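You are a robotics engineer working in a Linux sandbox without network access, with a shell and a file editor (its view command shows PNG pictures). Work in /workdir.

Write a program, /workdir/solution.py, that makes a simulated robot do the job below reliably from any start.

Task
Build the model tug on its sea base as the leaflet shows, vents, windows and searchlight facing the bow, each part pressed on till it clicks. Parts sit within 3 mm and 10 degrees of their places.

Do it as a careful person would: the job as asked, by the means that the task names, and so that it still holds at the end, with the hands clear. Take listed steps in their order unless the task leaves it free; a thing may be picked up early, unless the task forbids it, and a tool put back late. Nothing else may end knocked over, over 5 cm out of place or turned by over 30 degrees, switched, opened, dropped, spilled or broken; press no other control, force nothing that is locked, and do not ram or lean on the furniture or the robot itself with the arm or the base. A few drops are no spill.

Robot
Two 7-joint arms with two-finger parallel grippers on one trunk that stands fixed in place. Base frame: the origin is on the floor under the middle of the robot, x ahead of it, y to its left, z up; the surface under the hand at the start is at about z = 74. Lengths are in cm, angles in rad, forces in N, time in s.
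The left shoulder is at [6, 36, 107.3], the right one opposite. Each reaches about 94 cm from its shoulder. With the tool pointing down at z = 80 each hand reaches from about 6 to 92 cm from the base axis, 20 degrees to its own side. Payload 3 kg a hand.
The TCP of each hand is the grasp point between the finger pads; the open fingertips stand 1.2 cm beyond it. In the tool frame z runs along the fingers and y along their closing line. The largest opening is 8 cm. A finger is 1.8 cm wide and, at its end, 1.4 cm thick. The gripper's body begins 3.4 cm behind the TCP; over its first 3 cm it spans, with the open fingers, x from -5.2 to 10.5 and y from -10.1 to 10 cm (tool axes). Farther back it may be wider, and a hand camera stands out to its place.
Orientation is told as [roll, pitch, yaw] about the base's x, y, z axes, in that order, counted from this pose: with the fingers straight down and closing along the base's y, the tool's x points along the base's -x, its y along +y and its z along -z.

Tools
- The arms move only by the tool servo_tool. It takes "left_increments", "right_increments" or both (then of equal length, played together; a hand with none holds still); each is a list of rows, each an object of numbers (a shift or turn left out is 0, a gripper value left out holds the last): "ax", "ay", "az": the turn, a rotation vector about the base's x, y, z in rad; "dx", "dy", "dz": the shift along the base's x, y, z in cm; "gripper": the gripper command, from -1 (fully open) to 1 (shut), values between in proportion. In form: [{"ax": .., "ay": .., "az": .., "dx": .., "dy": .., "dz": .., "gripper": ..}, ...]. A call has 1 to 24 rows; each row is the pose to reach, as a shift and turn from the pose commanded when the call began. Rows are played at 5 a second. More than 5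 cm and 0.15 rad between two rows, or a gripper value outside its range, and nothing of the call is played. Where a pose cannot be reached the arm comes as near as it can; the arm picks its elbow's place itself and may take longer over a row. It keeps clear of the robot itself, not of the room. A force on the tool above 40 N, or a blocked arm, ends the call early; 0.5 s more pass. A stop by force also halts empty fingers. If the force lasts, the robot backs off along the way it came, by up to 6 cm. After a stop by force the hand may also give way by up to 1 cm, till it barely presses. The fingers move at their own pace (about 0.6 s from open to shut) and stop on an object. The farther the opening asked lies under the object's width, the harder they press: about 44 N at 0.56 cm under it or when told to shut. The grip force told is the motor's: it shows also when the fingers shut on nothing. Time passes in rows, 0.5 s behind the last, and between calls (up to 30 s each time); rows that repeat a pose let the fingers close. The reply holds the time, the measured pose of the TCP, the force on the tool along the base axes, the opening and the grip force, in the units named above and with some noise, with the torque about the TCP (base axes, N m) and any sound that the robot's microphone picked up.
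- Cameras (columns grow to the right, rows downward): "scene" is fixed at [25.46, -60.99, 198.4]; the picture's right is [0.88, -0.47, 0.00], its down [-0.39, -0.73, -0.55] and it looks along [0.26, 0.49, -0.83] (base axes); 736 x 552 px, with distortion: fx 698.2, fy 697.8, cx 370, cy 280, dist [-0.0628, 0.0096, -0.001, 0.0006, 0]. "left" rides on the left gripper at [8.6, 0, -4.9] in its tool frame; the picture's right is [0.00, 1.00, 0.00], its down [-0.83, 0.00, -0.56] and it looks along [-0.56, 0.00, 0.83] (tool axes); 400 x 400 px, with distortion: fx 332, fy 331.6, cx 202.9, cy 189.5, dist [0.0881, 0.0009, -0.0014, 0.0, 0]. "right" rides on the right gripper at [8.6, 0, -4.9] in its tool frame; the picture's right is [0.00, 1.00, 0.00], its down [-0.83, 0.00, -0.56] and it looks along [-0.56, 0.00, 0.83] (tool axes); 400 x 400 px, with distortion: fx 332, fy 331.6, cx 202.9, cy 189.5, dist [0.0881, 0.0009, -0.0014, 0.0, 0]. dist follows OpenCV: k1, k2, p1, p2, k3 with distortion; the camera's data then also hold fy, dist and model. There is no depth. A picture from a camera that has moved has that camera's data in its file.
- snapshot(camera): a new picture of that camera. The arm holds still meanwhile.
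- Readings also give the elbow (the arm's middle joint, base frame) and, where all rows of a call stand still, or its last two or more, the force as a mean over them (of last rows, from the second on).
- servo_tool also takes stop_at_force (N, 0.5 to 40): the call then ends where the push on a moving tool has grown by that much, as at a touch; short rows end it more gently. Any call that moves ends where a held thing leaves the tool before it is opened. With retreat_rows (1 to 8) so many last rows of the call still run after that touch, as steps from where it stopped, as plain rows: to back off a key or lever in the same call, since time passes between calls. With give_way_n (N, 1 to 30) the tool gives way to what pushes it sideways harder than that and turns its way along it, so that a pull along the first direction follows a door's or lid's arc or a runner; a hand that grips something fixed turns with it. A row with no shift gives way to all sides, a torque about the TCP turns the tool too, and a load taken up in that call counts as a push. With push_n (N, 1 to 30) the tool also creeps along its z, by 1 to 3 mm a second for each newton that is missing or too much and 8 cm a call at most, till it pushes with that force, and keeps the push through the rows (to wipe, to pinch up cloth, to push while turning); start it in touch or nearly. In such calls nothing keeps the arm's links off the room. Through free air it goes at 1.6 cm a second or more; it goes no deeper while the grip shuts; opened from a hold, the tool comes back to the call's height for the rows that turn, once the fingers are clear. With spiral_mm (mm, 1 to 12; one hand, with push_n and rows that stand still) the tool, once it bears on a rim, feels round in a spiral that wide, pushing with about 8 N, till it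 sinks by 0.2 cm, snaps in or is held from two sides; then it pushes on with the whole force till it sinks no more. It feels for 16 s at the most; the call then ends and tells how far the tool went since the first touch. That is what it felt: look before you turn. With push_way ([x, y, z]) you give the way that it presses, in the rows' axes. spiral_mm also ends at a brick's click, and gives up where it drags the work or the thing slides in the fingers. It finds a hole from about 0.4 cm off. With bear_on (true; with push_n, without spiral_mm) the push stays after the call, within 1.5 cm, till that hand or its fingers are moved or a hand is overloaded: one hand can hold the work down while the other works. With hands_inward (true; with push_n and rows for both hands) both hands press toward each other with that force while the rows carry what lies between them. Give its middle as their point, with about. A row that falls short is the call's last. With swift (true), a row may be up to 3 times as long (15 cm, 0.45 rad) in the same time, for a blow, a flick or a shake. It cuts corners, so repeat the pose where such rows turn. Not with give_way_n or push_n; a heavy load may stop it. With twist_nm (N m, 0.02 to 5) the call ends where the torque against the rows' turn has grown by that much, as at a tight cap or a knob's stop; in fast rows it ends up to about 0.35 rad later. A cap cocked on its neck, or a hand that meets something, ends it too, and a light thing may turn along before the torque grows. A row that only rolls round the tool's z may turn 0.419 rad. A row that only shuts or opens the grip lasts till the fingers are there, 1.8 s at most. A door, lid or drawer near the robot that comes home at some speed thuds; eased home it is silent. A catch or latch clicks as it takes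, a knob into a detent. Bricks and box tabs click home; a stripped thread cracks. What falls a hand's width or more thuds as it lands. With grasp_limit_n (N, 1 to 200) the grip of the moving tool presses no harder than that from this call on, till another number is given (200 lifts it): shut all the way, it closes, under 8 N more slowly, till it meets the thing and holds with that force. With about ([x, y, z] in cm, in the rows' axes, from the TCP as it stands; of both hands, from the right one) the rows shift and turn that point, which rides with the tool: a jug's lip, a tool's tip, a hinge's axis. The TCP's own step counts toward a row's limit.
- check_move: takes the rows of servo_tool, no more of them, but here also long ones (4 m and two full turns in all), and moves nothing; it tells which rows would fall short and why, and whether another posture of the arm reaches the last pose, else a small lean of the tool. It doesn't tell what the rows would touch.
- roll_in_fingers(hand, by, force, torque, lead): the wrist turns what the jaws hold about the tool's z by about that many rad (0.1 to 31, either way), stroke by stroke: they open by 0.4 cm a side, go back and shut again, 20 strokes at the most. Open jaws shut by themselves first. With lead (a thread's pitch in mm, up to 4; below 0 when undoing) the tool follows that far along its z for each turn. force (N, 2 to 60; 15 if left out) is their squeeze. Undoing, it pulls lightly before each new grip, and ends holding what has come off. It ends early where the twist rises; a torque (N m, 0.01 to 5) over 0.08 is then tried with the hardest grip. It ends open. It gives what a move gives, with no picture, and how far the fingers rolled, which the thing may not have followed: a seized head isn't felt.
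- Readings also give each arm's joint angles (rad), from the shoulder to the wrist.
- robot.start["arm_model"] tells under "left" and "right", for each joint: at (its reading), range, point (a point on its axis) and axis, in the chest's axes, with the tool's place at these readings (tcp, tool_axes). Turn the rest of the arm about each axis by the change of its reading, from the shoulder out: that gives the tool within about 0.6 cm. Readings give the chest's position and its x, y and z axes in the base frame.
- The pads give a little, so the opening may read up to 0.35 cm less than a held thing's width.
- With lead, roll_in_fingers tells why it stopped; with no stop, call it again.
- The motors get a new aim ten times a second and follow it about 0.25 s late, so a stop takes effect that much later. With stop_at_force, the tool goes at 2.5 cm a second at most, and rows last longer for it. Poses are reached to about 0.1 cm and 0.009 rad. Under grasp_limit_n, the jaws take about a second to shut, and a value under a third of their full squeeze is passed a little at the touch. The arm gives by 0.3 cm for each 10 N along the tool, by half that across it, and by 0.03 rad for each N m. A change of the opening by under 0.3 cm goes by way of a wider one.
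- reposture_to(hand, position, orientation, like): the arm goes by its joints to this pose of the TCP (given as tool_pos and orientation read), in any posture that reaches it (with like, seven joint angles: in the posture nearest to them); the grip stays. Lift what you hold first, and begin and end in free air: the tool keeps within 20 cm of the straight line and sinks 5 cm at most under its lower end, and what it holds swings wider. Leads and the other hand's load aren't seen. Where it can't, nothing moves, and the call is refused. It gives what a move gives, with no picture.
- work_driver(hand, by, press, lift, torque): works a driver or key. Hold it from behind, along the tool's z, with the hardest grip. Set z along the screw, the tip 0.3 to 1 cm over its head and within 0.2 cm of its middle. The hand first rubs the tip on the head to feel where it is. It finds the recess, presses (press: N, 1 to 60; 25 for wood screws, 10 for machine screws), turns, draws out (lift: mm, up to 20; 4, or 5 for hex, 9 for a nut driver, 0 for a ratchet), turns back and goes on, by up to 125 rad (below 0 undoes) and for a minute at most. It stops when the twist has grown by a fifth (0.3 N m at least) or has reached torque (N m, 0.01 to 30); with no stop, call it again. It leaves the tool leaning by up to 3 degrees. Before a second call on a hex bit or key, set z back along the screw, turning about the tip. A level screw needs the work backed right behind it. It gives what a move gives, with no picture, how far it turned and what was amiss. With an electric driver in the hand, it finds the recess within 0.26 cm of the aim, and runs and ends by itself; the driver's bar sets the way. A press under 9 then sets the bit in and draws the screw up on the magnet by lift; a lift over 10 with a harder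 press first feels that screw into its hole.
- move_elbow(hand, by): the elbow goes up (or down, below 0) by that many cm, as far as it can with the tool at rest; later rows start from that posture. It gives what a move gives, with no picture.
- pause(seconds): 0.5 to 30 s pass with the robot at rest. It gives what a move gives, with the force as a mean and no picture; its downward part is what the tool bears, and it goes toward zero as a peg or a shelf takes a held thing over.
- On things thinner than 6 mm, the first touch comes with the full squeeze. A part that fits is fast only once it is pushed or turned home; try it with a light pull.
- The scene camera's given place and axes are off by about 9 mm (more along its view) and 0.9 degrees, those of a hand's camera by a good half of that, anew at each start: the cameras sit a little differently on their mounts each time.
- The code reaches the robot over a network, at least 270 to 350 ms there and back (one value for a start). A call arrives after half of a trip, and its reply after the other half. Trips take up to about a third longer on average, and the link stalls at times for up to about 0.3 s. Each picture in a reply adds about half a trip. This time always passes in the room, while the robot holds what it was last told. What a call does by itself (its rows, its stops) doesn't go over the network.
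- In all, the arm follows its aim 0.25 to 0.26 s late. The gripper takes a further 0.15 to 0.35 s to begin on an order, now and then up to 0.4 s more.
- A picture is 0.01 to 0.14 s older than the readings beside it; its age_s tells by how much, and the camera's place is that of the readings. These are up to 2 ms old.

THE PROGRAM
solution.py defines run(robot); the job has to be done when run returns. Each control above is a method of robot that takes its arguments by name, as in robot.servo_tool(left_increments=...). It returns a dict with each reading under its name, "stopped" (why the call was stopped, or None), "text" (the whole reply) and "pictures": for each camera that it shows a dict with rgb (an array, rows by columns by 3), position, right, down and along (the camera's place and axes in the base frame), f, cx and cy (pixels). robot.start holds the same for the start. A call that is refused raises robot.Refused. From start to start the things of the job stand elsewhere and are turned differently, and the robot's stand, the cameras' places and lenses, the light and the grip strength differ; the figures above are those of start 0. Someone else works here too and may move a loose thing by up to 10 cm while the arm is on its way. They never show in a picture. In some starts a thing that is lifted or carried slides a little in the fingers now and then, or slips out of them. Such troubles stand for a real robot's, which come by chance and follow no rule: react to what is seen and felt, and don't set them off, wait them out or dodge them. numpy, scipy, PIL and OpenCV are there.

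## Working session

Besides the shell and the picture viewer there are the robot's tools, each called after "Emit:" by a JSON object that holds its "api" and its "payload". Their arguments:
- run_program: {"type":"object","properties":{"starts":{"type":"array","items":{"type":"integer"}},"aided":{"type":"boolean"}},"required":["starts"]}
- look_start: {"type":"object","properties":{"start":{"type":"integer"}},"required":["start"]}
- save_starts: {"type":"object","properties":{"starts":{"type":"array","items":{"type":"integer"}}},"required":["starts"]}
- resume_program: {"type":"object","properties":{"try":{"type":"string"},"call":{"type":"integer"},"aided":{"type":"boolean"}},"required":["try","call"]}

Start 0 reads:
time_s: 0.0
left_tool_pos: [56.31, 23.66, 106.76]
left_orientation: [0.0, 0.0, 0.0]
left_wrist_force: [2.1, 0.1, 0.4]
left_torque: [0.0, -0.02, -0.01]
left_gripper_width: 8.02
left_gripper_force: 0.1
left_joint angles: [0.115, -0.082, 0.124, 2.175, 0.012, 1.049, 0.232]
left_elbow: [11.39, 34.06, 139.54]
right_tool_pos: [47.16, -22.04, 103.93]
right_orientation: [0.0, 0.0, 0.0]
right_wrist_force: [-0.8, -0.2, 0.1]
right_torque: [0.01, 0.02, 0.03]
right_gripper_width: 8.0
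right_gripper_force: 0.1
right_joint angles: [0.182, -0.305, 0.14, 2.484, 0.051, 0.96, 0.286]
right_elbow: [4.22, -35.39, 139.86]
chest position: [0.01, 0.0, 107.29]
chest axes: [[1.0, 0.0004, 0.0], [-0.0004, 1.0, 0.0], [0.0, 0.0, 1.0]]
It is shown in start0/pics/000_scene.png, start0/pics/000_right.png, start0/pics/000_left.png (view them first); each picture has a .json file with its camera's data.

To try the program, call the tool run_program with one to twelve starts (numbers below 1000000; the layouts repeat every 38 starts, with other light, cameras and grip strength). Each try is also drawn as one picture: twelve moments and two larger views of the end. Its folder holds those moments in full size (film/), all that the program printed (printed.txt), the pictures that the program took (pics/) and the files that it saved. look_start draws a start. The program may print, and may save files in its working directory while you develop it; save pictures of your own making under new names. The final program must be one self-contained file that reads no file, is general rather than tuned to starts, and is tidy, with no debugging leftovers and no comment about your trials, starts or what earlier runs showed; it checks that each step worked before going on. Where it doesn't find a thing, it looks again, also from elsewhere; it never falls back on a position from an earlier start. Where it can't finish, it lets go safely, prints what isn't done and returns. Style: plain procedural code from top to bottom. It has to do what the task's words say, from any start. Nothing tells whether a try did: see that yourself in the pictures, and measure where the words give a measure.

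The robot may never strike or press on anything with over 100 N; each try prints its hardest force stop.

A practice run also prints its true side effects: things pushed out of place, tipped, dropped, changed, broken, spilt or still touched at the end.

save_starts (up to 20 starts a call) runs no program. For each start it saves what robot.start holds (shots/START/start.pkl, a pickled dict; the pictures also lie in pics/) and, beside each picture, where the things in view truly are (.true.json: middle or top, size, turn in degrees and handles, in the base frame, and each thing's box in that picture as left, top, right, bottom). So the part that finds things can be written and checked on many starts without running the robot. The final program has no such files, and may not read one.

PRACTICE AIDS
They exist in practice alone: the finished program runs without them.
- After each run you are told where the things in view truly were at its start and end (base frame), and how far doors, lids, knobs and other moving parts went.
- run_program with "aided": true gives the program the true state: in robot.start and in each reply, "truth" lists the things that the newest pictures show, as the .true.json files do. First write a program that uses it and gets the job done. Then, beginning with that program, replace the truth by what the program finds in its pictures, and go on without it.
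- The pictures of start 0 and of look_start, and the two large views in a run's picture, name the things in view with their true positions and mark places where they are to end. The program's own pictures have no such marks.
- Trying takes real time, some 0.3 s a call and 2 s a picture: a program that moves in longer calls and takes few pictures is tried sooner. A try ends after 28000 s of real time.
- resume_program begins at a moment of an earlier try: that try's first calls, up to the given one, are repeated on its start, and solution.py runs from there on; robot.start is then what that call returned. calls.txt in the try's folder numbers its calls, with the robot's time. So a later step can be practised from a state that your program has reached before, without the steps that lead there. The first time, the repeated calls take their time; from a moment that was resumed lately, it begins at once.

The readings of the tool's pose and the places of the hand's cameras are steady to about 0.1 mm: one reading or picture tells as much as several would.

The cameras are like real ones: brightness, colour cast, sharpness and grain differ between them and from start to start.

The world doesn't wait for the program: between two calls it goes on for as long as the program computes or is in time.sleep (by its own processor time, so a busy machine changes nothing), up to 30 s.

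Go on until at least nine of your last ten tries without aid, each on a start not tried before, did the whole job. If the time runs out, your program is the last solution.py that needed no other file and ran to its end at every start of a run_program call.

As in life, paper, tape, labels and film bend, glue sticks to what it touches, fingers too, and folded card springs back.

```bash
cd /workdir; ls -laR . | head -50; cat start0/pics/*.json; nproc; free -g; python3 -V
```

```text
.:
total 16
drwxr-xr-x  4 agent agent 4096 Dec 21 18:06 .
drwxr-xr-x 22 root  root  4096 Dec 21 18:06 ..
drwxr-xr-x  2 agent agent 4096 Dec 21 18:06 pics
drwxr-xr-x  3 agent agent 4096 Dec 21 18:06 start0

./pics:
total 8
drwxr-xr-x 2 agent agent 4096 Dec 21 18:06 .
drwxr-xr-x 4 agent agent 4096 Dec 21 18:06 ..

./start0:
total 12
drwxr-xr-x 3 agent agent 4096 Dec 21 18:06 .
drwxr-xr-x 4 agent agent 4096 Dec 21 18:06 ..
drwxr-xr-x 2 agent agent 4096 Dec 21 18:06 pics

./start0/pics:
total 1008
drwxr-xr-x 2 agent agent   4096 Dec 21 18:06 .
drwxr-xr-x 3 agent agent   4096 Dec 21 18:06 ..
-rw-r--r-- 1 agent agent    267 Jan  1  1970 000_left.json
-rw-r--r-- 1 agent agent 203146 Jan  1  1970 000_left.png
-rw-r--r-- 1 agent agent    268 Jan  1  1970 000_right.json
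-rw-r--r-- 1 agent agent 207649 Jan  1  1970 000_right.png
-rw-r--r-- 1 agent agent    274 Jan  1  1970 000_scene.json
-rw-r--r-- 1 agent agent 597876 Jan  1  1970 000_scene.png
{"position": [47.73, 23.61, 111.65], "right": [-0.001, 1.0, 0.0004], "down": [0.8276, 0.0006, 0.5612], "along": [0.5612, 0.0009, -0.8276], "f": 332.0, "cx": 202.9, "cy": 189.5, "fy": 331.6, "dist": [0.0881, 0.0009, -0.0014, 0.0, 0], "model": "radial", "age_s": 0.095}{"position": [38.55, -22.07, 108.81], "right": [-0.0007, 1.0, 0.0005], "down": [0.8276, 0.0003, 0.5614], "along": [0.5614, 0.0008, -0.8276], "f": 332.0, "cx": 202.9, "cy": 189.5, "fy": 331.6, "dist": [0.0881, 0.0009, -0.0014, 0.0, 0], "model": "radial", "age_s": 0.09}{"position": [25.46, -60.99, 198.4], "right": [0.8826, -0.4701, 0.0], "down": [-0.3912, -0.7345, -0.5545], "along": [0.2607, 0.4894, -0.8322], "f": 698.2, "cx": 370.0, "cy": 280.0, "fy": 697.8, "dist": [-0.0628, 0.0096, -0.001, 0.0006, 0], "model": "radial", "age_s": 0.079}2
               total        used        free      shared  buff/cache   available
Mem:               3           0           3           0           0           3
Swap:              0           0           0
Python 3.13.15
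```

View /workdir/start0/pics/000_scene.png

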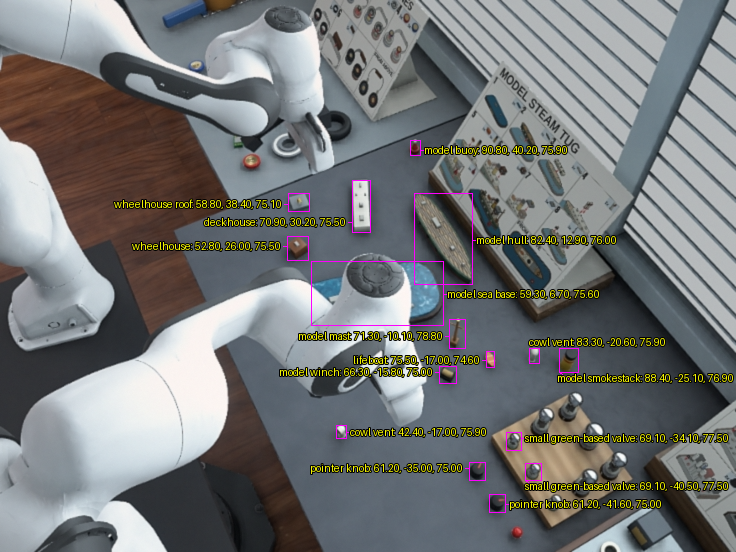

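View /workdir/start0/pics/000_right.png

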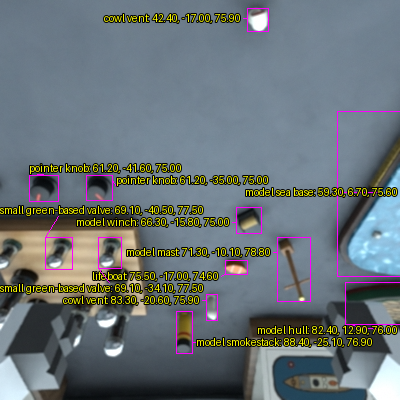

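View /workdir/start0/pics/000_left.png

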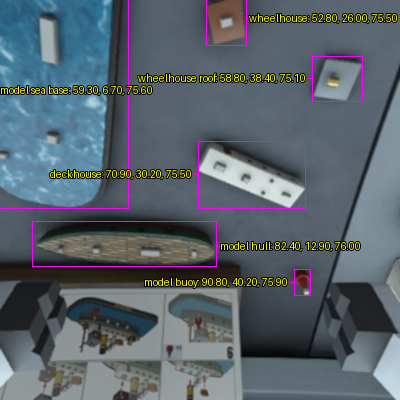

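Emit:
{"api": "save_starts", "payload": {"starts": [0,1,2,3,4,5,6,7,8,9,10,11,12,13,14,15,16,17,18,19]}}

```text
shots/0: start.pkl, pics/000_scene.true.json, pics/000_right.true.json, pics/000_left.true.json
shots/1: start.pkl, pics/000_scene.true.json, pics/000_right.true.json, pics/000_left.true.json
shots/2: start.pkl, pics/000_scene.true.json, pics/000_right.true.json, pics/000_left.true.json
shots/3: start.pkl, pics/000_scene.true.json, pics/000_right.true.json, pics/000_left.true.json
shots/4: start.pkl, pics/000_scene.true.json, pics/000_right.true.json, pics/000_left.true.json
shots/5: start.pkl, pics/000_scene.true.json, pics/000_right.true.json, pics/000_left.true.json
shots/6: start.pkl, pics/000_scene.true.json, pics/000_right.true.json, pics/000_left.true.json
shots/7: start.pkl, pics/000_scene.true.json, pics/000_right.true.json, pics/000_left.true.json
shots/8: start.pkl, pics/000_scene.true.json, pics/000_right.true.json, pics/000_left.true.json
shots/9: start.pkl, pics/000_scene.true.json, pics/000_right.true.json, pics/000_left.true.json
shots/10: start.pkl, pics/000_scene.true.json, pics/000_right.true.json, pics/000_left.true.json
shots/11: start.pkl, pics/000_scene.true.json, pics/000_right.true.json, pics/000_left.true.json
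shots/12: start.pkl, pics/000_scene.true.json, pics/000_right.true.json, pics/000_left.true.json
shots/13: start.pkl, pics/000_scene.true.json, pics/000_right.true.json, pics/000_left.true.json
shots/14: start.pkl, pics/000_scene.true.json, pics/000_right.true.json, pics/000_left.true.json
shots/15: start.pkl, pics/000_scene.true.json, pics/000_right.true.json, pics/000_left.true.json
shots/16: start.pkl, pics/000_scene.true.json, pics/000_right.true.json, pics/000_left.true.json
shots/17: start.pkl, pics/000_scene.true.json, pics/000_right.true.json, pics/000_left.true.json
shots/18: start.pkl, pics/000_scene.true.json, pics/000_right.true.json, pics/000_left.true.json
shots/19: start.pkl, pics/000_scene.true.json, pics/000_right.true.json, pics/000_left.true.json
```

Emit:
{"api": "look_start", "payload": {"start": 1}}

```text
time_s: 0.0
left_tool_pos: [40.89, 3.63, 107.14]
left_orientation: [0.0, 0.0, 0.0]
left_wrist_force: [-0.1, -0.2, -1.2]
left_torque: [0.01, -0.01, 0.0]
left_gripper_width: 8.02
left_gripper_force: 0.0
left_joint angles: [0.613, -0.213, 0.129, 2.307, 0.031, 1.047, 0.724]
left_elbow: [6.06, 34.45, 139.99]
right_tool_pos: [44.27, -32.89, 108.13]
right_orientation: [0.0, 0.0, 0.0]
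right_wrist_force: [0.3, -0.3, 0.5]
right_torque: [0.02, -0.02, -0.05]
right_gripper_width: 7.99
right_gripper_force: 0.1
right_joint angles: [0.0, -0.517, 0.075, 2.555, 0.042, 1.101, 0.045]
right_elbow: [-2.38, -35.11, 138.9]
chest position: [0.01, 0.01, 107.3]
chest axes: [[1.0, 0.0004, 0.0], [-0.0004, 1.0, 0.0], [0.0, 0.0, 1.0]]
pictures: runs/002_start1/pics/000_scene.png, runs/002_start1/pics/000_right.png, runs/002_start1/pics/000_left.png
```

```bash
cd /workdir; ls -R shots/0 runs; python3 -c "
import json
for c in ['scene','left','right']:
    d=json.load(open(f'shots/0/pics/000_{c}.true.json'))
    print(c, type(d))
    for x in (d if isinstance(d,list) else d.items()): print(x)
"; python3 -c "
import pickle
d=pickle.load(open('shots/0/start.pkl','rb'))
for k,v in d.items():
    if k=='pictures':
        for c in v: print(c, {a:(b if a!='rgb' else b.shape) for a,b in v[c].items()})
    else: print(k, v)
"; pip list 2>/dev/null
```

```text
runs:
002_start1

runs/002_start1:
pics

runs/002_start1/pics:
000_left.json
000_left.png
000_right.json
000_right.png
000_scene.json
000_scene.png

shots/0:
pics
start.pkl

shots/0/pics:
000_left.json
000_left.png
000_left.true.json
000_right.json
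000_right.png
000_right.true.json
000_scene.json
000_scene.png
000_scene.true.json
scene <class 'dict'>
('time_s', 0.0)
('things', [{'name': 'model sea base', 'centre': [59.3, 6.7, 75.6], 'size': [33.0, 14.6, 3.3], 'yaw': -13.0, 'tilt': 0, 'foot_top_z': [74.0, 77.3], 'box': [311, 261, 443, 325]}, {'name': 'model hull', 'centre': [82.4, 12.9, 76.0], 'size': [26.0, 5.6, 3.9], 'yaw': -93.0, 'tilt': 0, 'foot_top_z': [74.0, 77.9], 'box': [414, 193, 472, 284]}, {'name': 'deckhouse', 'centre': [70.9, 30.2, 75.5], 'size': [13.8, 3.6, 3.1], 'yaw': -115.0, 'tilt': 0, 'foot_top_z': [74.0, 77.1], 'box': [352, 180, 370, 232]}, {'name': 'wheelhouse', 'centre': [52.8, 26.0, 75.5], 'size': [3.2, 3.4, 3.1], 'yaw': 103.0, 'tilt': 0, 'foot_top_z': [74.0, 77.1], 'box': [287, 236, 308, 260]}, {'name': 'wheelhouse roof', 'centre': [58.8, 38.4, 75.1], 'size': [3.9, 4.0, 2.3], 'yaw': -99.0, 'tilt': 0, 'foot_top_z': [74.0, 76.3], 'box': [288, 193, 309, 211]}, {'name': 'cowl vent', 'centre': [83.3, -20.6, 75.9], 'size': [1.4, 1.5, 3.8], 'yaw': 55.0, 'tilt': 0, 'foot_top_z': [74.0, 77.8], 'box': [529, 348, 539, 363]}, {'name': 'cowl vent', 'centre': [42.4, -17.0, 75.9], 'size': [1.4, 1.5, 3.8], 'yaw': -164.0, 'tilt': 0, 'foot_top_z': [74.0, 77.8], 'box': [336, 425, 346, 438]}, {'name': 'model smokestack', 'centre': [88.4, -25.1, 76.9], 'size': [2.4, 2.4, 5.8], 'yaw': -112.0, 'tilt': 0, 'foot_top_z': [74.0, 79.8], 'box': [559, 348, 578, 372]}, {'name': 'lifeboat', 'centre': [75.5, -17.0, 74.6], 'size': [3.4, 1.6, 1.3], 'yaw': -104.0, 'tilt': 0, 'foot_top_z': [74.0, 75.3], 'box': [486, 351, 494, 367]}, {'name': 'model winch', 'centre': [66.3, -15.8, 75.0], 'size': [2.0, 2.6, 2.1], 'yaw': 32.0, 'tilt': 0, 'foot_top_z': [74.0, 76.1], 'box': [439, 366, 456, 383]}, {'name': 'model mast', 'centre': [71.3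, -10.1, 78.8], 'size': [1.5, 3.4, 9.7], 'yaw': -147.0, 'tilt': 0, 'foot_top_z': [74.0, 83.7], 'box': [449, 319, 465, 348]}, {'name': 'model buoy', 'centre': [90.8, 40.2, 75.9], 'size': [2.3, 2.3, 3.8], 'yaw': -47.0, 'tilt': 0, 'foot_top_z': [74.0, 77.8], 'box': [410, 140, 420, 155]}, {'name': 'pointer knob', 'centre': [61.2, -35.0, 75.0], 'size': [2.5, 2.5, 2.0], 'yaw': -55.0, 'tilt': 0, 'foot_top_z': [74.0, 76.0], 'box': [469, 462, 485, 480]}, {'name': 'small green-based valve', 'centre': [69.1, -34.1, 77.5], 'size': [2.1, 2.1, 5.4], 'yaw': -110.0, 'tilt': 0, 'foot_top_z': [74.8, 80.2], 'box': [506, 432, 521, 450]}, {'name': 'pointer knob', 'centre': [61.2, -41.6, 75.0], 'size': [2.5, 2.5, 2.0], 'yaw': -115.0, 'tilt': 0, 'foot_top_z': [74.0, 76.0], 'box': [489, 494, 505, 512]}, {'name': 'small green-based valve', 'centre': [69.1, -40.5, 77.5], 'size': [2.1, 2.1, 5.4], 'yaw': -60.0, 'tilt': 0, 'foot_top_z': [74.8, 80.2], 'box': [525, 463, 541, 480]}])
left <class 'dict'>
('time_s', 0.0)
('things', [{'name': 'model sea base', 'centre': [59.3, 6.7, 75.6], 'size': [33.0, 14.6, 3.3], 'yaw': -13.0, 'tilt': 0, 'foot_top_z': [74.0, 77.3], 'box': [-18, -31, 128, 208]}, {'name': 'model hull', 'centre': [82.4, 12.9, 76.0], 'size': [26.0, 5.6, 3.9], 'yaw': -93.0, 'tilt': 0, 'foot_top_z': [74.0, 77.9], 'box': [32, 221, 216, 266]}, {'name': 'deckhouse', 'centre': [70.9, 30.2, 75.5], 'size': [13.8, 3.6, 3.1], 'yaw': -115.0, 'tilt': 0, 'foot_top_z': [74.0, 77.1], 'box': [198, 141, 305, 208]}, {'name': 'wheelhouse', 'centre': [52.8, 26.0, 75.5], 'size': [3.2, 3.4, 3.1], 'yaw': 103.0, 'tilt': 0, 'foot_top_z': [74.0, 77.1], 'box': [206, -6, 246, 45]}, {'name': 'wheelhouse roof', 'centre': [58.8, 38.4, 75.1], 'size': [3.9, 4.0, 2.3], 'yaw': -99.0, 'tilt': 0, 'foot_top_z': [74.0, 76.3], 'box':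 [312, 56, 362, 101]}, {'name': 'cowl vent', 'centre': [83.3, -20.6, 75.9], 'size': [1.4, 1.5, 3.8], 'yaw': 55.0, 'tilt': 0, 'foot_top_z': [74.0, 77.8]}, {'name': 'cowl vent', 'centre': [42.4, -17.0, 75.9], 'size': [1.4, 1.5, 3.8], 'yaw': -164.0, 'tilt': 0, 'foot_top_z': [74.0, 77.8]}, {'name': 'model smokestack', 'centre': [88.4, -25.1, 76.9], 'size': [2.4, 2.4, 5.8], 'yaw': -112.0, 'tilt': 0, 'foot_top_z': [74.0, 79.8]}, {'name': 'lifeboat', 'centre': [75.5, -17.0, 74.6], 'size': [3.4, 1.6, 1.3], 'yaw': -104.0, 'tilt': 0, 'foot_top_z': [74.0, 75.3]}, {'name': 'model winch', 'centre': [66.3, -15.8, 75.0], 'size': [2.0, 2.6, 2.1], 'yaw': 32.0, 'tilt': 0, 'foot_top_z': [74.0, 76.1]}, {'name': 'model mast', 'centre': [71.3, -10.1, 78.8], 'size': [1.5, 3.4, 9.7], 'yaw': -147.0, 'tilt': 0, 'foot_top_z': [74.0, 83.7]}, {'name': 'model buoy', 'centre': [90.8, 40.2, 75.9], 'size': [2.3, 2.3, 3.8], 'yaw': -47.0, 'tilt': 0, 'foot_top_z': [74.0, 77.8], 'box': [294, 269, 310, 295]}, {'name': 'pointer knob', 'centre': [61.2, -35.0, 75.0], 'size': [2.5, 2.5, 2.0], 'yaw': -55.0, 'tilt': 0, 'foot_top_z': [74.0, 76.0]}, {'name': 'small green-based valve', 'centre': [69.1, -34.1, 77.5], 'size': [2.1, 2.1, 5.4], 'yaw': -110.0, 'tilt': 0, 'foot_top_z': [74.8, 80.2]}, {'name': 'pointer knob', 'centre': [61.2, -41.6, 75.0], 'size': [2.5, 2.5, 2.0], 'yaw': -115.0, 'tilt': 0, 'foot_top_z': [74.0, 76.0]}, {'name': 'small green-based valve', 'centre': [69.1, -40.5, 77.5], 'size': [2.1, 2.1, 5.4], 'yaw': -60.0, 'tilt': 0, 'foot_top_z': [74.8, 80.2]}])
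right <class 'dict'>
('time_s', 0.0)
('things', [{'name': 'model sea base', 'centre': [59.3, 6.7, 75.6], 'size': [33.0, 14.6, 3.3], 'yaw': -13.0, 'tilt': 0, 'foot_top_z': [74.0, 77.3], 'box': [337, 111, 417, 276]}, {'name': 'model hull', 'centre': [82.4, 12.9, 76.0], 'size': [26.0, 5.6, 3.9], 'yaw': -93.0, 'tilt': 0, 'foot_top_z': [74.0, 77.9], 'box': [345, 282, 419, 324]}, {'name': 'deckhouse', 'centre': [70.9, 30.2, 75.5], 'size': [13.8, 3.6, 3.1], 'yaw': -115.0, 'tilt': 0, 'foot_top_z': [74.0, 77.1]}, {'name': 'wheelhouse', 'centre': [52.8, 26.0, 75.5], 'size': [3.2, 3.4, 3.1], 'yaw': 103.0, 'tilt': 0, 'foot_top_z': [74.0, 77.1]}, {'name': 'wheelhouse roof', 'centre': [58.8, 38.4, 75.1], 'size': [3.9, 4.0, 2.3], 'yaw': -99.0, 'tilt': 0, 'foot_top_z': [74.0, 76.3]}, {'name': 'cowl vent', 'centre': [83.3, -20.6, 75.9], 'size': [1.4, 1.5, 3.8], 'yaw': 55.0, 'tilt': 0, 'foot_top_z': [74.0, 77.8], 'box': [206, 294, 217, 320]}, {'name': 'cowl vent', 'centre': [42.4, -17.0, 75.9], 'size': [1.4, 1.5, 3.8], 'yaw': -164.0, 'tilt': 0, 'foot_top_z': [74.0, 77.8], 'box': [247, 8, 268, 31]}, {'name': 'model smokestack', 'centre': [88.4, -25.1, 76.9], 'size': [2.4, 2.4, 5.8], 'yaw': -112.0, 'tilt': 0, 'foot_top_z': [74.0, 79.8], 'box': [176, 311, 192, 353]}, {'name': 'lifeboat', 'centre': [75.5, -17.0, 74.6], 'size': [3.4, 1.6, 1.3], 'yaw': -104.0, 'tilt': 0, 'foot_top_z': [74.0, 75.3], 'box': [225, 260, 247, 274]}, {'name': 'model winch', 'centre': [66.3, -15.8, 75.0], 'size': [2.0, 2.6, 2.1], 'yaw': 32.0, 'tilt': 0, 'foot_top_z': [74.0, 76.1], 'box': [236, 207, 261, 233]}, {'name': 'model mast', 'centre': [71.3, -10.1, 78.8], 'size': [1.5, 3.4, 9.7], 'yaw': -147.0, 'tilt': 0, 'foot_top_z': [74.0, 83.7], 'box': [277, 237, 310, 301]}, {'name': 'model buoy', 'centre': [90.8, 40.2, 75.9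], 'size': [2.3, 2.3, 3.8], 'yaw': -47.0, 'tilt': 0, 'foot_top_z': [74.0, 77.8]}, {'name': 'pointer knob', 'centre': [61.2, -35.0, 75.0], 'size': [2.5, 2.5, 2.0], 'yaw': -55.0, 'tilt': 0, 'foot_top_z': [74.0, 76.0], 'box': [86, 175, 112, 200]}, {'name': 'small green-based valve', 'centre': [69.1, -34.1, 77.5], 'size': [2.1, 2.1, 5.4], 'yaw': -110.0, 'tilt': 0, 'foot_top_z': [74.8, 80.2], 'box': [98, 237, 121, 268]}, {'name': 'pointer knob', 'centre': [61.2, -41.6, 75.0], 'size': [2.5, 2.5, 2.0], 'yaw': -115.0, 'tilt': 0, 'foot_top_z': [74.0, 76.0], 'box': [29, 175, 58, 201]}, {'name': 'small green-based valve', 'centre': [69.1, -40.5, 77.5], 'size': [2.1, 2.1, 5.4], 'yaw': -60.0, 'tilt': 0, 'foot_top_z': [74.8, 80.2], 'box': [45, 237, 72, 269]}])
stopped None
text time_s: 0.0
left_tool_pos: [56.31, 23.66, 106.76]
left_orientation: [0.0, 0.0, 0.0]
left_wrist_force: [2.1, 0.1, 0.4]
left_torque: [0.0, -0.02, -0.01]
left_gripper_width: 8.02
left_gripper_force: 0.1
left_joint angles: [0.115, -0.082, 0.124, 2.175, 0.012, 1.049, 0.232]
left_elbow: [11.39, 34.06, 139.54]
right_tool_pos: [47.16, -22.04, 103.93]
right_orientation: [0.0, 0.0, 0.0]
right_wrist_force: [-0.8, -0.2, 0.1]
right_torque: [0.01, 0.02, 0.03]
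right_gripper_width: 8.0
right_gripper_force: 0.1
right_joint angles: [0.182, -0.305, 0.14, 2.484, 0.051, 0.96, 0.286]
right_elbow: [4.22, -35.39, 139.86]
chest position: [0.01, 0.0, 107.29]
chest axes: [[1.0, 0.0004, 0.0], [-0.0004, 1.0, 0.0], [0.0, 0.0, 1.0]]
time_s 0.0
left_tool_pos [56.31, 23.66, 106.76]
left_orientation [0.0, 0.0, 0.0]
left_wrist_force [2.1, 0.1, 0.4]
left_torque [0.0, -0.02, -0.01]
left_gripper_width 8.02
left_gripper_force 0.1
left_joint angles [0.115, -0.082, 0.124, 2.175, 0.012, 1.049, 0.232]
left_elbow [11.39, 34.06, 139.54]
right_tool_pos [47.16, -22.04, 103.93]
right_orientation [0.0, 0.0, 0.0]
right_wrist_force [-0.8, -0.2, 0.1]
right_torque [0.01, 0.02, 0.03]
right_gripper_width 8.0
right_gripper_force 0.1
right_joint angles [0.182, -0.305, 0.14, 2.484, 0.051, 0.96, 0.286]
right_elbow [4.22, -35.39, 139.86]
chest position [0.01, 0.0, 107.29]
chest axes [[1.0, 0.0004, 0.0], [-0.0004, 1.0, 0.0], [0.0, 0.0, 1.0]]
scene {'position': array([ 25.46, -60.99, 198.4 ]), 'right': array([ 0.8826, -0.4701,  0.    ]), 'down': array([-0.3912, -0.7345, -0.5545]), 'along': array([ 0.2607,  0.4894, -0.8322]), 'f': 698.2, 'cx': 370.0, 'cy': 280.0, 'fy': 697.8, 'dist': array([-0.0628,  0.0096, -0.001 ,  0.0006,  0.    ]), 'model': 'radial', 'age_s': 0.079, 'rgb': (552, 736, 3)}
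right {'position': array([ 38.55, -22.07, 108.81]), 'right': array([-7.e-04,  1.e+00,  5.e-04]), 'down': array([8.276e-01, 3.000e-04, 5.614e-01]), 'along': array([ 5.614e-01,  8.000e-04, -8.276e-01]), 'f': 332.0, 'cx': 202.9, 'cy': 189.5, 'fy': 331.6, 'dist': array([ 0.0881,  0.0009, -0.0014,  0.    ,  0.    ]), 'model': 'radial', 'age_s': 0.09, 'rgb': (400, 400, 3)}
left {'position': array([ 47.73,  23.61, 111.65]), 'right': array([-1.e-03,  1.e+00,  4.e-04]), 'down': array([8.276e-01, 6.000e-04, 5.612e-01]), 'along': array([ 0.5612,  0.0009, -0.8276]), 'f': 332.0, 'cx': 202.9, 'cy': 189.5, 'fy': 331.6, 'dist': array([ 0.0881,  0.0009, -0.0014,  0.    ,  0.    ]), 'model': 'radial', 'age_s': 0.095, 'rgb': (400, 400, 3)}
arm_model {'left': {'at': [0.11502, -0.08255, 0.12339, 2.1752, 0.01169, 1.04842, 0.23248], 'range': [[-2.86234, 2.86234], [-1.72788, 1.72788], [-2.86234, 2.86234], [0.10472, 3.03687], [-2.86234, 2.86234], [-0.57596, 3.12414], [-3.64774, 2.07694]], 'point': [[6.0, 36.0, 0.0], [6.0, 36.0, 0.0], [3.41, 36.3, 31.49], [11.4, 34.35, 32.17], [47.77, 25.66, 20.16], [47.77, 25.66, 20.16], [56.33, 23.63, 9.46]], 'axis': [[0.0, 0.0, -1.0], [0.1147, 0.9934, 0.0], [0.082, -0.0095, -0.9966], [0.2357, 0.9718, 0.0102], [-0.8434, 0.1994, 0.4989], [0.2301, 0.9732, 0.0], [0.0, 0.0, 1.0]], 'slides': [False, False, False, False, False, False, False], 'tcp': [56.33, 23.63, -0.54], 'tool_axes': [[-1.0, -0.0004, 0.0], [-0.0004, 1.0, 0.0], [0.0, 0.0, -1.0]]}, 'right': {'at': [0.18169, -0.30456, 0.1405, 2.4836, 0.05131, 0.96028, 0.28623], 'range': [[-2.86234, 2.86234], [-1.72788, 1.72788], [-2.86234, 2.86234], [0.10472, 3.03687], [-2.86234, 2.86234], [-0.57596, 3.12414], [-3.64774, 2.07694]], 'point': [[6.0, -36.0, 0.0], [6.0, -36.0, 0.0], [-3.32, -37.71, 30.15], [4.14, -35.17, 32.6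], [38.73, -24.54, 17.34], [38.73, -24.54, 17.34], [47.17, -22.05, 6.64]], 'axis': [[0.0, 0.0, 1.0], [-0.1807, 0.9835, 0.0], [-0.295, -0.0542, 0.954], [-0.3103, 0.9497, -0.042], [0.786, 0.2315, -0.5732], [-0.2825, 0.9593, 0.0], [0.0001, 0.0001, -1.0]], 'slides': [False, False, False, False, False, False, False], 'tcp': [47.17, -22.05, -3.36], 'tool_axes': [[-1.0, -0.0002, -0.0001], [-0.0002, 1.0, 0.0001], [0.0001, 0.0001, -1.0]]}}
```

View /workdir/runs/002_start1/pics/000_scene.png

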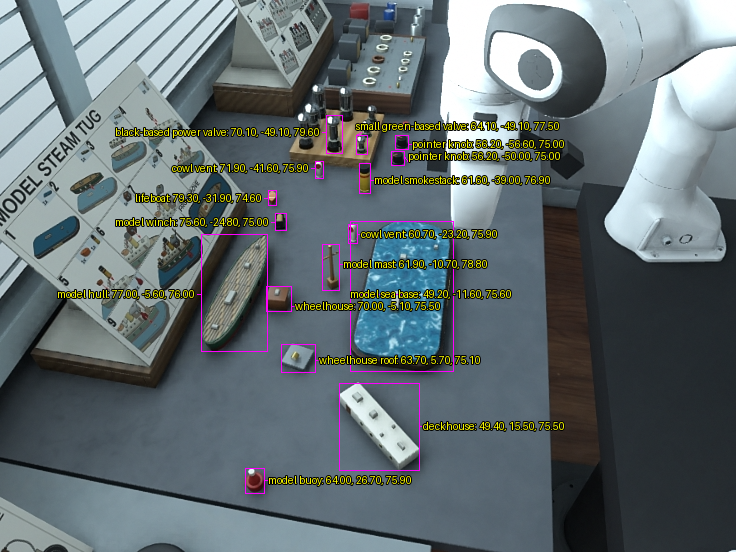

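```bash
cd /workdir; mkdir -p dev view; cat > dev/overview.py <<'E'
import pickle, json, numpy as np, cv2
ims=[]
for s in range(20):
    d=pickle.load(open(f'shots/{s}/start.pkl','rb'))
    p=d['pictures']['scene']
    im=p['rgb'][:,:,::-1].copy()
    cv2.putText(im,str(s),(10,30),0,1,(0,0,255),2)
    ims.append(im)
    print(s,p['position'],p['f'],im.shape,d['left_tool_pos'],d['right_tool_pos'],d['chest position'], d['pictures']['left']['f'], d['pictures']['left']['dist'])
    t=json.load(open(f'shots/{s}/pics/000_scene.true.json'))['things']
    print('   ',' '.join(f"{x['name'].split()[-1]}({x['centre'][0]:.0f},{x['centre'][1]:.0f},{x['foot_top_z'][0]:.1f},{x['yaw']:.0f})" for x in t))
for k in range(0,20,4):
    cv2.imwrite(f'view/ov{k//4}.png',np.vstack([np.hstack(ims[k:k+2]),np.hstack(ims[k+2:k+4])]))
E
python3 dev/overview.py; python3 -c "import cv2,scipy,numpy,PIL;print(cv2.__version__,scipy.__version__,numpy.__version__,PIL.__version__)"; python3 -c "import torch" ; python3 -c "import numba"; python3 -c "import matplotlib"; python3 -c "import sklearn"; which gcc g++ cc
```

```text
0 [ 25.46 -60.99 198.4 ] 698.2 (552, 736, 3) [56.31, 23.66, 106.76] [47.16, -22.04, 103.93] [0.01, 0.0, 107.29] 332.0 [ 0.0881  0.0009 -0.0014  0.      0.    ]
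    base(59,7,74.0,-13) hull(82,13,74.0,-93) deckhouse(71,30,74.0,-115) wheelhouse(53,26,74.0,103) roof(59,38,74.0,-99) vent(83,-21,74.0,55) vent(42,-17,74.0,-164) smokestack(88,-25,74.0,-112) lifeboat(76,-17,74.0,-104) winch(66,-16,74.0,32) mast(71,-10,74.0,-147) buoy(91,40,74.0,-47) knob(61,-35,74.0,-55) valve(69,-34,74.8,-110) knob(61,-42,74.0,-115) valve(69,-40,74.8,-60)
1 [ 42.72  57.55 148.55] 588.2 (552, 736, 3) [40.89, 3.63, 107.14] [44.27, -32.89, 108.13] [0.01, 0.01, 107.3] 332.0 [ 0.0881  0.0009 -0.0014  0.      0.    ]
    base(49,-12,74.0,-89) hull(77,-6,74.0,-93) deckhouse(49,16,74.0,-42) wheelhouse(70,-5,74.0,-87) roof(64,6,74.0,79) vent(72,-42,74.0,99) vent(61,-23,74.0,66) smokestack(62,-39,74.0,-169) lifeboat(79,-32,74.0,-75) winch(76,-25,74.0,-165) mast(62,-11,74.0,-45) buoy(64,27,74.0,-98) knob(56,-50,74.0,-55) valve(64,-49,74.8,-110) valve(70,-49,74.8,-125) knob(56,-57,74.0,-115)
2 [ 43.61 -69.95 146.21] 613.9 (552, 736, 3) [50.89, 24.23, 104.95] [53.86, -28.38, 107.69] [-0.01, 0.0, 107.3] 332.0 [ 0.0881  0.0009 -0.0014  0.      0.    ]
    base(62,-2,74.0,-90) hull(76,4,74.0,-79) deckhouse(63,26,74.0,-101) wheelhouse(51,28,74.0,118) roof(47,-7,74.0,-138) vent(68,-35,74.0,99) vent(52,-13,74.0,-91) smokestack(78,-23,74.0,17) lifeboat(74,-36,74.0,173) winch(76,-13,74.0,-25) mast(47,-37,74.0,-73) buoy(82,28,74.0,0) valve(64,-44,74.8,-110) valve(70,-44,74.8,-125) capsule(49,45,74.0,-90) knob(56,-45,74.0,-55)
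3 [ 31.77 -77.39 144.89] 628.8 (552, 736, 3) [63.32, 18.48, 103.93] [58.64, -30.64, 101.39] [-0.01, -0.0, 107.32] 332.0 [ 0.0881  0.0009 -0.0014  0.      0.    ]
    base(67,-9,74.0,-87) hull(80,-14,74.0,-90) deckhouse(85,21,74.0,-45) wheelhouse(54,24,74.0,48) roof(53,-12,74.0,105) vent(50,-5,74.0,163) vent(54,-19,74.0,87) smokestack(51,-36,74.0,-127) lifeboat(89,-39,74.0,-172) winch(69,-41,74.0,-77) mast(60,-42,74.0,-38) buoy(78,7,74.0,-93) ring(64,36,74.0,-90) capsule(54,35,74.0,-90) valve(69,-54,74.8,-110) knob(61,-55,74.0,-55)
4 [ 25.99  69.38 138.05] 607.5 (552, 736, 3) [52.92, 15.99, 107.4] [54.06, -34.68, 100.47] [-0.01, 0.0, 107.3] 332.0 [ 0.0881  0.0009 -0.0014  0.      0.    ]
    base(54,-2,74.0,-60) hull(76,-3,74.0,-90) deckhouse(63,22,74.0,-167) wheelhouse(46,23,74.0,-142) roof(54,31,74.0,58) vent(48,-31,74.0,-16) vent(60,-31,74.0,37) smokestack(68,-24,74.0,97) lifeboat(56,-24,74.0,116) winch(77,-28,74.0,146) mast(92,-24,74.0,138) buoy(81,25,74.0,80) valve(64,-39,74.8,-110) knob(56,-40,74.0,-55) valve(70,-39,74.8,-125) valve(64,-46,74.8,-60)
5 [  4.89  59.76 139.33] 698.2 (552, 736, 3) [56.8, 30.42, 107.99] [49.69, -20.68, 101.13] [0.01, 0.01, 107.32] 332.0 [ 0.0881  0.0009 -0.0014  0.      0.    ]
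    base(55,4,74.0,5) hull(78,4,74.0,98) deckhouse(81,34,74.0,-70) wheelhouse(55,28,74.0,78) roof(67,28,74.0,117) vent(75,-25,74.0,-32) vent(66,-10,74.0,-69) smokestack(64,-17,74.0,-9) lifeboat(67,18,74.0,100) winch(81,-21,74.0,-145) mast(86,-25,74.0,152) buoy(74,29,74.0,130) knob(61,-35,74.0,-55) valve(69,-34,74.8,-110) knob(61,-42,74.0,-115) valve(75,-34,74.8,-125)
6 [ 11.28  61.01 137.08] 670.9 (552, 736, 3) [53.19, 17.43, 107.9] [62.27, -25.42, 100.03] [-0.0, 0.02, 107.31] 332.0 [ 0.0881  0.0009 -0.0014  0.      0.    ]
    base(50,4,74.0,147) hull(75,10,74.0,-92) deckhouse(61,30,74.0,-173) wheelhouse(65,23,74.0,170) roof(47,27,74.0,-38) vent(72,-30,74.0,-55) vent(63,-18,74.0,18) smokestack(57,-17,74.0,119) lifeboat(46,-24,74.0,-108) winch(77,-12,74.0,-176) mast(61,-23,74.0,-133) buoy(82,29,74.0,98) valve(70,-39,74.8,-125) valve(64,-39,74.8,-110) valve(76,-39,74.8,-65) knob(56,-40,74.0,-55)
7 [ 10.97  98.84 150.47] 698.2 (552, 736, 3) [57.03, 25.14, 105.86] [53.49, -26.25, 100.5] [-0.02, 0.01, 107.29] 332.0 [ 0.0881  0.0009 -0.0014  0.      0.    ]
    base(50,-1,74.0,171) hull(76,-6,74.0,-91) deckhouse(68,29,74.0,-113) wheelhouse(52,33,74.0,104) roof(56,16,74.0,121) vent(59,-31,74.0,-155) vent(82,-12,74.0,87) smokestack(46,-22,74.0,-76) lifeboat(53,-14,74.0,26) winch(69,-24,74.0,-143) mast(56,-26,74.0,0) buoy(80,14,74.0,-162) valve(64,-39,74.8,-110) knob(56,-40,74.0,-55) valve(70,-39,74.8,-125) valve(64,-46,74.8,-60)
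8 [ 19.37  70.57 142.73] 605.7 (552, 736, 3) [65.14, 23.65, 106.44] [50.04, -14.58, 99.85] [-0.01, 0.01, 107.29] 332.0 [ 0.0881  0.0009 -0.0014  0.      0.    ]
    base(68,6,74.0,-90) hull(82,1,74.0,-95) deckhouse(89,32,74.0,-143) wheelhouse(43,17,74.0,-35) roof(76,29,74.0,10) vent(77,-18,74.0,108) vent(44,-2,74.0,-92) smokestack(71,-18,74.0,133) lifeboat(53,-5,74.0,141) winch(85,-21,74.0,117) mast(54,-20,74.0,62) buoy(84,22,74.0,-135) knob(61,-40,74.0,-55) valve(69,-39,74.8,-110) valve(75,-39,74.8,-125) ring(64,51,74.0,-90)
9 [ 26.73  52.89 210.12] 698.2 (552, 736, 3) [44.36, 32.68, 101.12] [54.49, -11.11, 99.46] [-0.01, -0.01, 107.31] 332.0 [ 0.0881  0.0009 -0.0014  0.      0.    ]
    base(62,9,74.0,-90) hull(76,2,74.0,-80) deckhouse(64,40,74.0,-110) wheelhouse(48,34,74.0,158) roof(46,24,74.0,-77) vent(48,8,74.0,95) vent(43,1,74.0,-3) smokestack(54,-11,74.0,-75) lifeboat(50,12,74.0,-166) winch(68,-15,74.0,-112) mast(80,-25,74.0,-133) buoy(79,30,74.0,123) valve(70,-34,74.8,-125) capsule(49,55,74.0,-90) valve(76,-34,74.8,-65) ring(59,56,74.0,-90)
10 [  7.18  91.29 218.65] 698.2 (552, 736, 3) [54.42, 26.15, 100.56] [56.95, -25.71, 99.6] [-0.02, -0.01, 107.28] 332.0 [ 0.0881  0.0009 -0.0014  0.      0.    ]
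    base(62,3,74.0,-87) hull(75,0,74.0,-87) deckhouse(61,30,74.0,-170) wheelhouse(58,37,74.0,-140) roof(74,30,74.0,135) vent(45,8,74.0,2) vent(84,-24,74.0,128) smokestack(79,-28,74.0,61) lifeboat(51,1,74.0,87) winch(58,-24,74.0,-148) mast(63,-33,74.0,-78) buoy(59,23,74.0,90) valve(64,-39,74.8,-110) valve(70,-39,74.8,-125) knob(56,-40,74.0,-55) valve(64,-46,74.8,-60)
11 [-10.73 102.83 195.31] 698.2 (552, 736, 3) [47.37, 24.63, 108.02] [59.0, -19.57, 108.5] [-0.0, 0.01, 107.31] 332.0 [ 0.0881  0.0009 -0.0014  0.      0.    ]
    base(62,3,74.0,-90) hull(77,4,74.0,92) deckhouse(73,29,74.0,-15) wheelhouse(47,13,74.0,-38) roof(50,27,74.0,46) vent(66,-33,74.0,147) vent(49,8,74.0,135) smokestack(79,-13,74.0,119) lifeboat(50,-6,74.0,-24) winch(62,-18,74.0,103) mast(57,-24,74.0,33) buoy(57,25,74.0,-73) valve(70,-39,74.8,-125) valve(64,-39,74.8,-110) valve(76,-39,74.8,-65) knob(56,-40,74.0,-55)
12 [-17.02 130.73 187.77] 698.2 (552, 736, 3) [45.83, 27.65, 102.1] [58.88, -22.95, 108.72] [0.01, -0.0, 107.3] 332.0 [ 0.0881  0.0009 -0.0014  0.      0.    ]
    base(49,3,74.0,-7) hull(76,5,74.0,-89) deckhouse(83,38,74.0,-169) wheelhouse(65,44,74.0,144) roof(60,32,74.0,-2) vent(69,-22,74.0,-30) vent(44,-27,74.0,-52) smokestack(60,-21,74.0,-92) lifeboat(50,-24,74.0,-102) winch(70,8,74.0,144) mast(66,-11,74.0,-88) buoy(70,34,74.0,113) valve(70,-34,74.8,-125) valve(64,-34,74.8,-110) valve(76,-34,74.8,-65) knob(56,-35,74.0,-55)
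13 [ 30.51   0.83 172.14] 585.8 (552, 736, 3) [66.3, 22.2, 105.6] [64.4, -22.11, 108.69] [-0.01, -0.0, 107.29] 332.0 [ 0.0881  0.0009 -0.0014  0.      0.    ]
    base(55,5,74.0,-164) hull(78,3,74.0,-88) deckhouse(58,35,74.0,-28) wheelhouse(76,24,74.0,-23) roof(51,22,74.0,30) vent(58,-26,74.0,-170) vent(69,-19,74.0,14) smokestack(54,-15,74.0,-29) lifeboat(70,-10,74.0,84) winch(57,-21,74.0,60) mast(80,-25,74.0,85) buoy(86,32,74.0,111) valve(70,-39,74.8,-125) valve(64,-39,74.8,-110) valve(76,-39,74.8,-65) leaflet(94,2,78.0,-90)
14 [ 14.7   94.63 172.63] 698.2 (552, 736, 3) [52.96, 35.31, 105.06] [63.01, -10.92, 103.49] [0.0, -0.02, 107.31] 332.0 [ 0.0881  0.0009 -0.0014  0.      0.    ]
    base(58,15,74.0,-9) hull(82,20,74.0,-94) deckhouse(89,44,74.0,-118) wheelhouse(65,34,74.0,120) roof(77,40,74.0,-6) vent(65,-21,74.0,74) vent(64,-3,74.0,148) smokestack(57,-22,74.0,-23) lifeboat(66,-14,74.0,15) winch(78,-4,74.0,94) mast(73,-12,74.0,-62) buoy(64,28,74.0,-155) valve(69,-29,74.8,-110) valve(75,-29,74.8,-125) knob(61,-30,74.0,-55) valve(82,-29,74.8,-65)
15 [ 39.92  76.85 131.65] 606.0 (552, 736, 3) [52.75, 26.39, 99.88] [60.75, -16.02, 98.71] [0.01, -0.01, 107.31] 332.0 [ 0.0881  0.0009 -0.0014  0.      0.    ]
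    base(62,12,74.0,-94) hull(78,11,74.0,-90) deckhouse(46,30,74.0,-104) wheelhouse(65,36,74.0,-114) roof(48,8,74.0,72) vent(80,-19,74.0,178) vent(74,-8,74.0,46) smokestack(56,-16,74.0,86) lifeboat(56,-24,74.0,24) winch(68,-18,74.0,-123) mast(86,-20,74.0,-55) buoy(76,33,74.0,-69) valve(70,-34,74.8,-125) valve(64,-34,74.8,-110) valve(76,-34,74.8,-65) knob(56,-35,74.0,-55)
16 [  9.21 105.68 155.37] 698.2 (552, 736, 3) [52.11, 32.63, 103.54] [52.23, -15.28, 108.57] [0.01, 0.0, 107.3] 332.0 [ 0.0881  0.0009 -0.0014  0.      0.    ]
    base(62,7,74.0,-84) hull(78,8,74.0,-87) deckhouse(78,39,74.0,119) wheelhouse(78,25,74.0,-42) roof(57,34,74.0,104) vent(66,-19,74.0,155) vent(69,-27,74.0,-130) smokestack(44,-13,74.0,71) lifeboat(55,-21,74.0,-54) winch(49,12,74.0,64) mast(59,-15,74.0,20) buoy(68,34,74.0,-142) capsule(49,55,74.0,-90) ring(59,56,74.0,-90) valve(64,-34,74.8,-110) valve(70,-34,74.8,-125)
17 [ 35.68  71.39 152.39] 635.0 (552, 736, 3) [54.99, 21.77, 100.97] [52.59, -19.01, 101.18] [-0.01, -0.01, 107.31] 332.0 [ 0.0881  0.0009 -0.0014  0.      0.    ]
    base(52,8,74.0,19) hull(80,12,74.0,107) deckhouse(76,35,74.0,-85) wheelhouse(66,33,74.0,154) roof(87,38,74.0,-144) vent(72,-14,74.0,109) vent(48,-12,74.0,-117) smokestack(80,-16,74.0,45) lifeboat(79,-9,74.0,6) winch(53,-24,74.0,166) mast(60,-11,74.0,-24) buoy(62,26,74.0,-179) knob(61,-35,74.0,-55) valve(69,-34,74.8,-110) valve(75,-34,74.8,-125) knob(61,-42,74.0,-115)
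18 [ 35.45  80.25 145.04] 604.9 (552, 736, 3) [47.57, 25.97, 105.04] [53.12, -20.73, 106.39] [-0.01, 0.01, 107.31] 332.0 [ 0.0881  0.0009 -0.0014  0.      0.    ]
    base(52,13,74.0,79) hull(78,13,74.0,-84) deckhouse(77,42,74.0,114) wheelhouse(67,37,74.0,-121) roof(68,21,74.0,-127) vent(64,-16,74.0,-107) vent(75,-20,74.0,-155) smokestack(67,9,74.0,-48) lifeboat(72,-5,74.0,151) winch(65,-11,74.0,121) mast(50,-14,74.0,-142) buoy(72,30,74.0,168) valve(64,-29,74.8,-110) valve(70,-29,74.8,-125) knob(56,-30,74.0,-55) valve(64,-36,74.8,-60)
19 [  -8.56 -112.14  182.74] 698.2 (552, 736, 3) [57.31, 27.59, 103.31] [46.58, -26.63, 102.92] [-0.01, -0.01, 107.29] 332.0 [ 0.0881  0.0009 -0.0014  0.      0.    ]
    base(57,7,74.0,-171) hull(81,1,74.0,-87) deckhouse(71,38,74.0,63) wheelhouse(62,24,74.0,162) roof(48,35,74.0,-7) vent(66,-10,74.0,143) vent(85,-27,74.0,114) smokestack(81,-24,74.0,-180) lifeboat(59,-7,74.0,-41) winch(72,-21,74.0,-117) mast(48,-20,74.0,38) buoy(79,22,74.0,62) knob(61,-40,74.0,-55) valve(69,-39,74.8,-110) capsule(54,50,74.0,-90) knob(61,-47,74.0,-115)
4.12.0 1.16.1 2.3.5 12.3.0Traceback (most recent call last):
  File "<string>", line 1, in <module>
    import torch
ModuleNotFoundError: No module named 'torch'
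Traceback (most recent call last):
  File "<string>", line 1, in <module>
    import numba
ModuleNotFoundError: No module named 'numba'
Traceback (most recent call last):
  File "<string>", line 1, in <module>
    import matplotlib
ModuleNotFoundError: No module named 'matplotlib'
Traceback (most recent call last):
  File "<string>", line 1, in <module>
    import sklearn
ModuleNotFoundError: No module named 'sklearn'
which: no gcc in (/usr/local/sbin:/usr/local/bin:/usr/sbin:/usr/bin:/sbin:/bin)
which: no g++ in (/usr/local/sbin:/usr/local/bin:/usr/sbin:/usr/bin:/sbin:/bin)
which: no cc in (/usr/local/sbin:/usr/local/bin:/usr/sbin:/usr/bin:/sbin:/bin)
```

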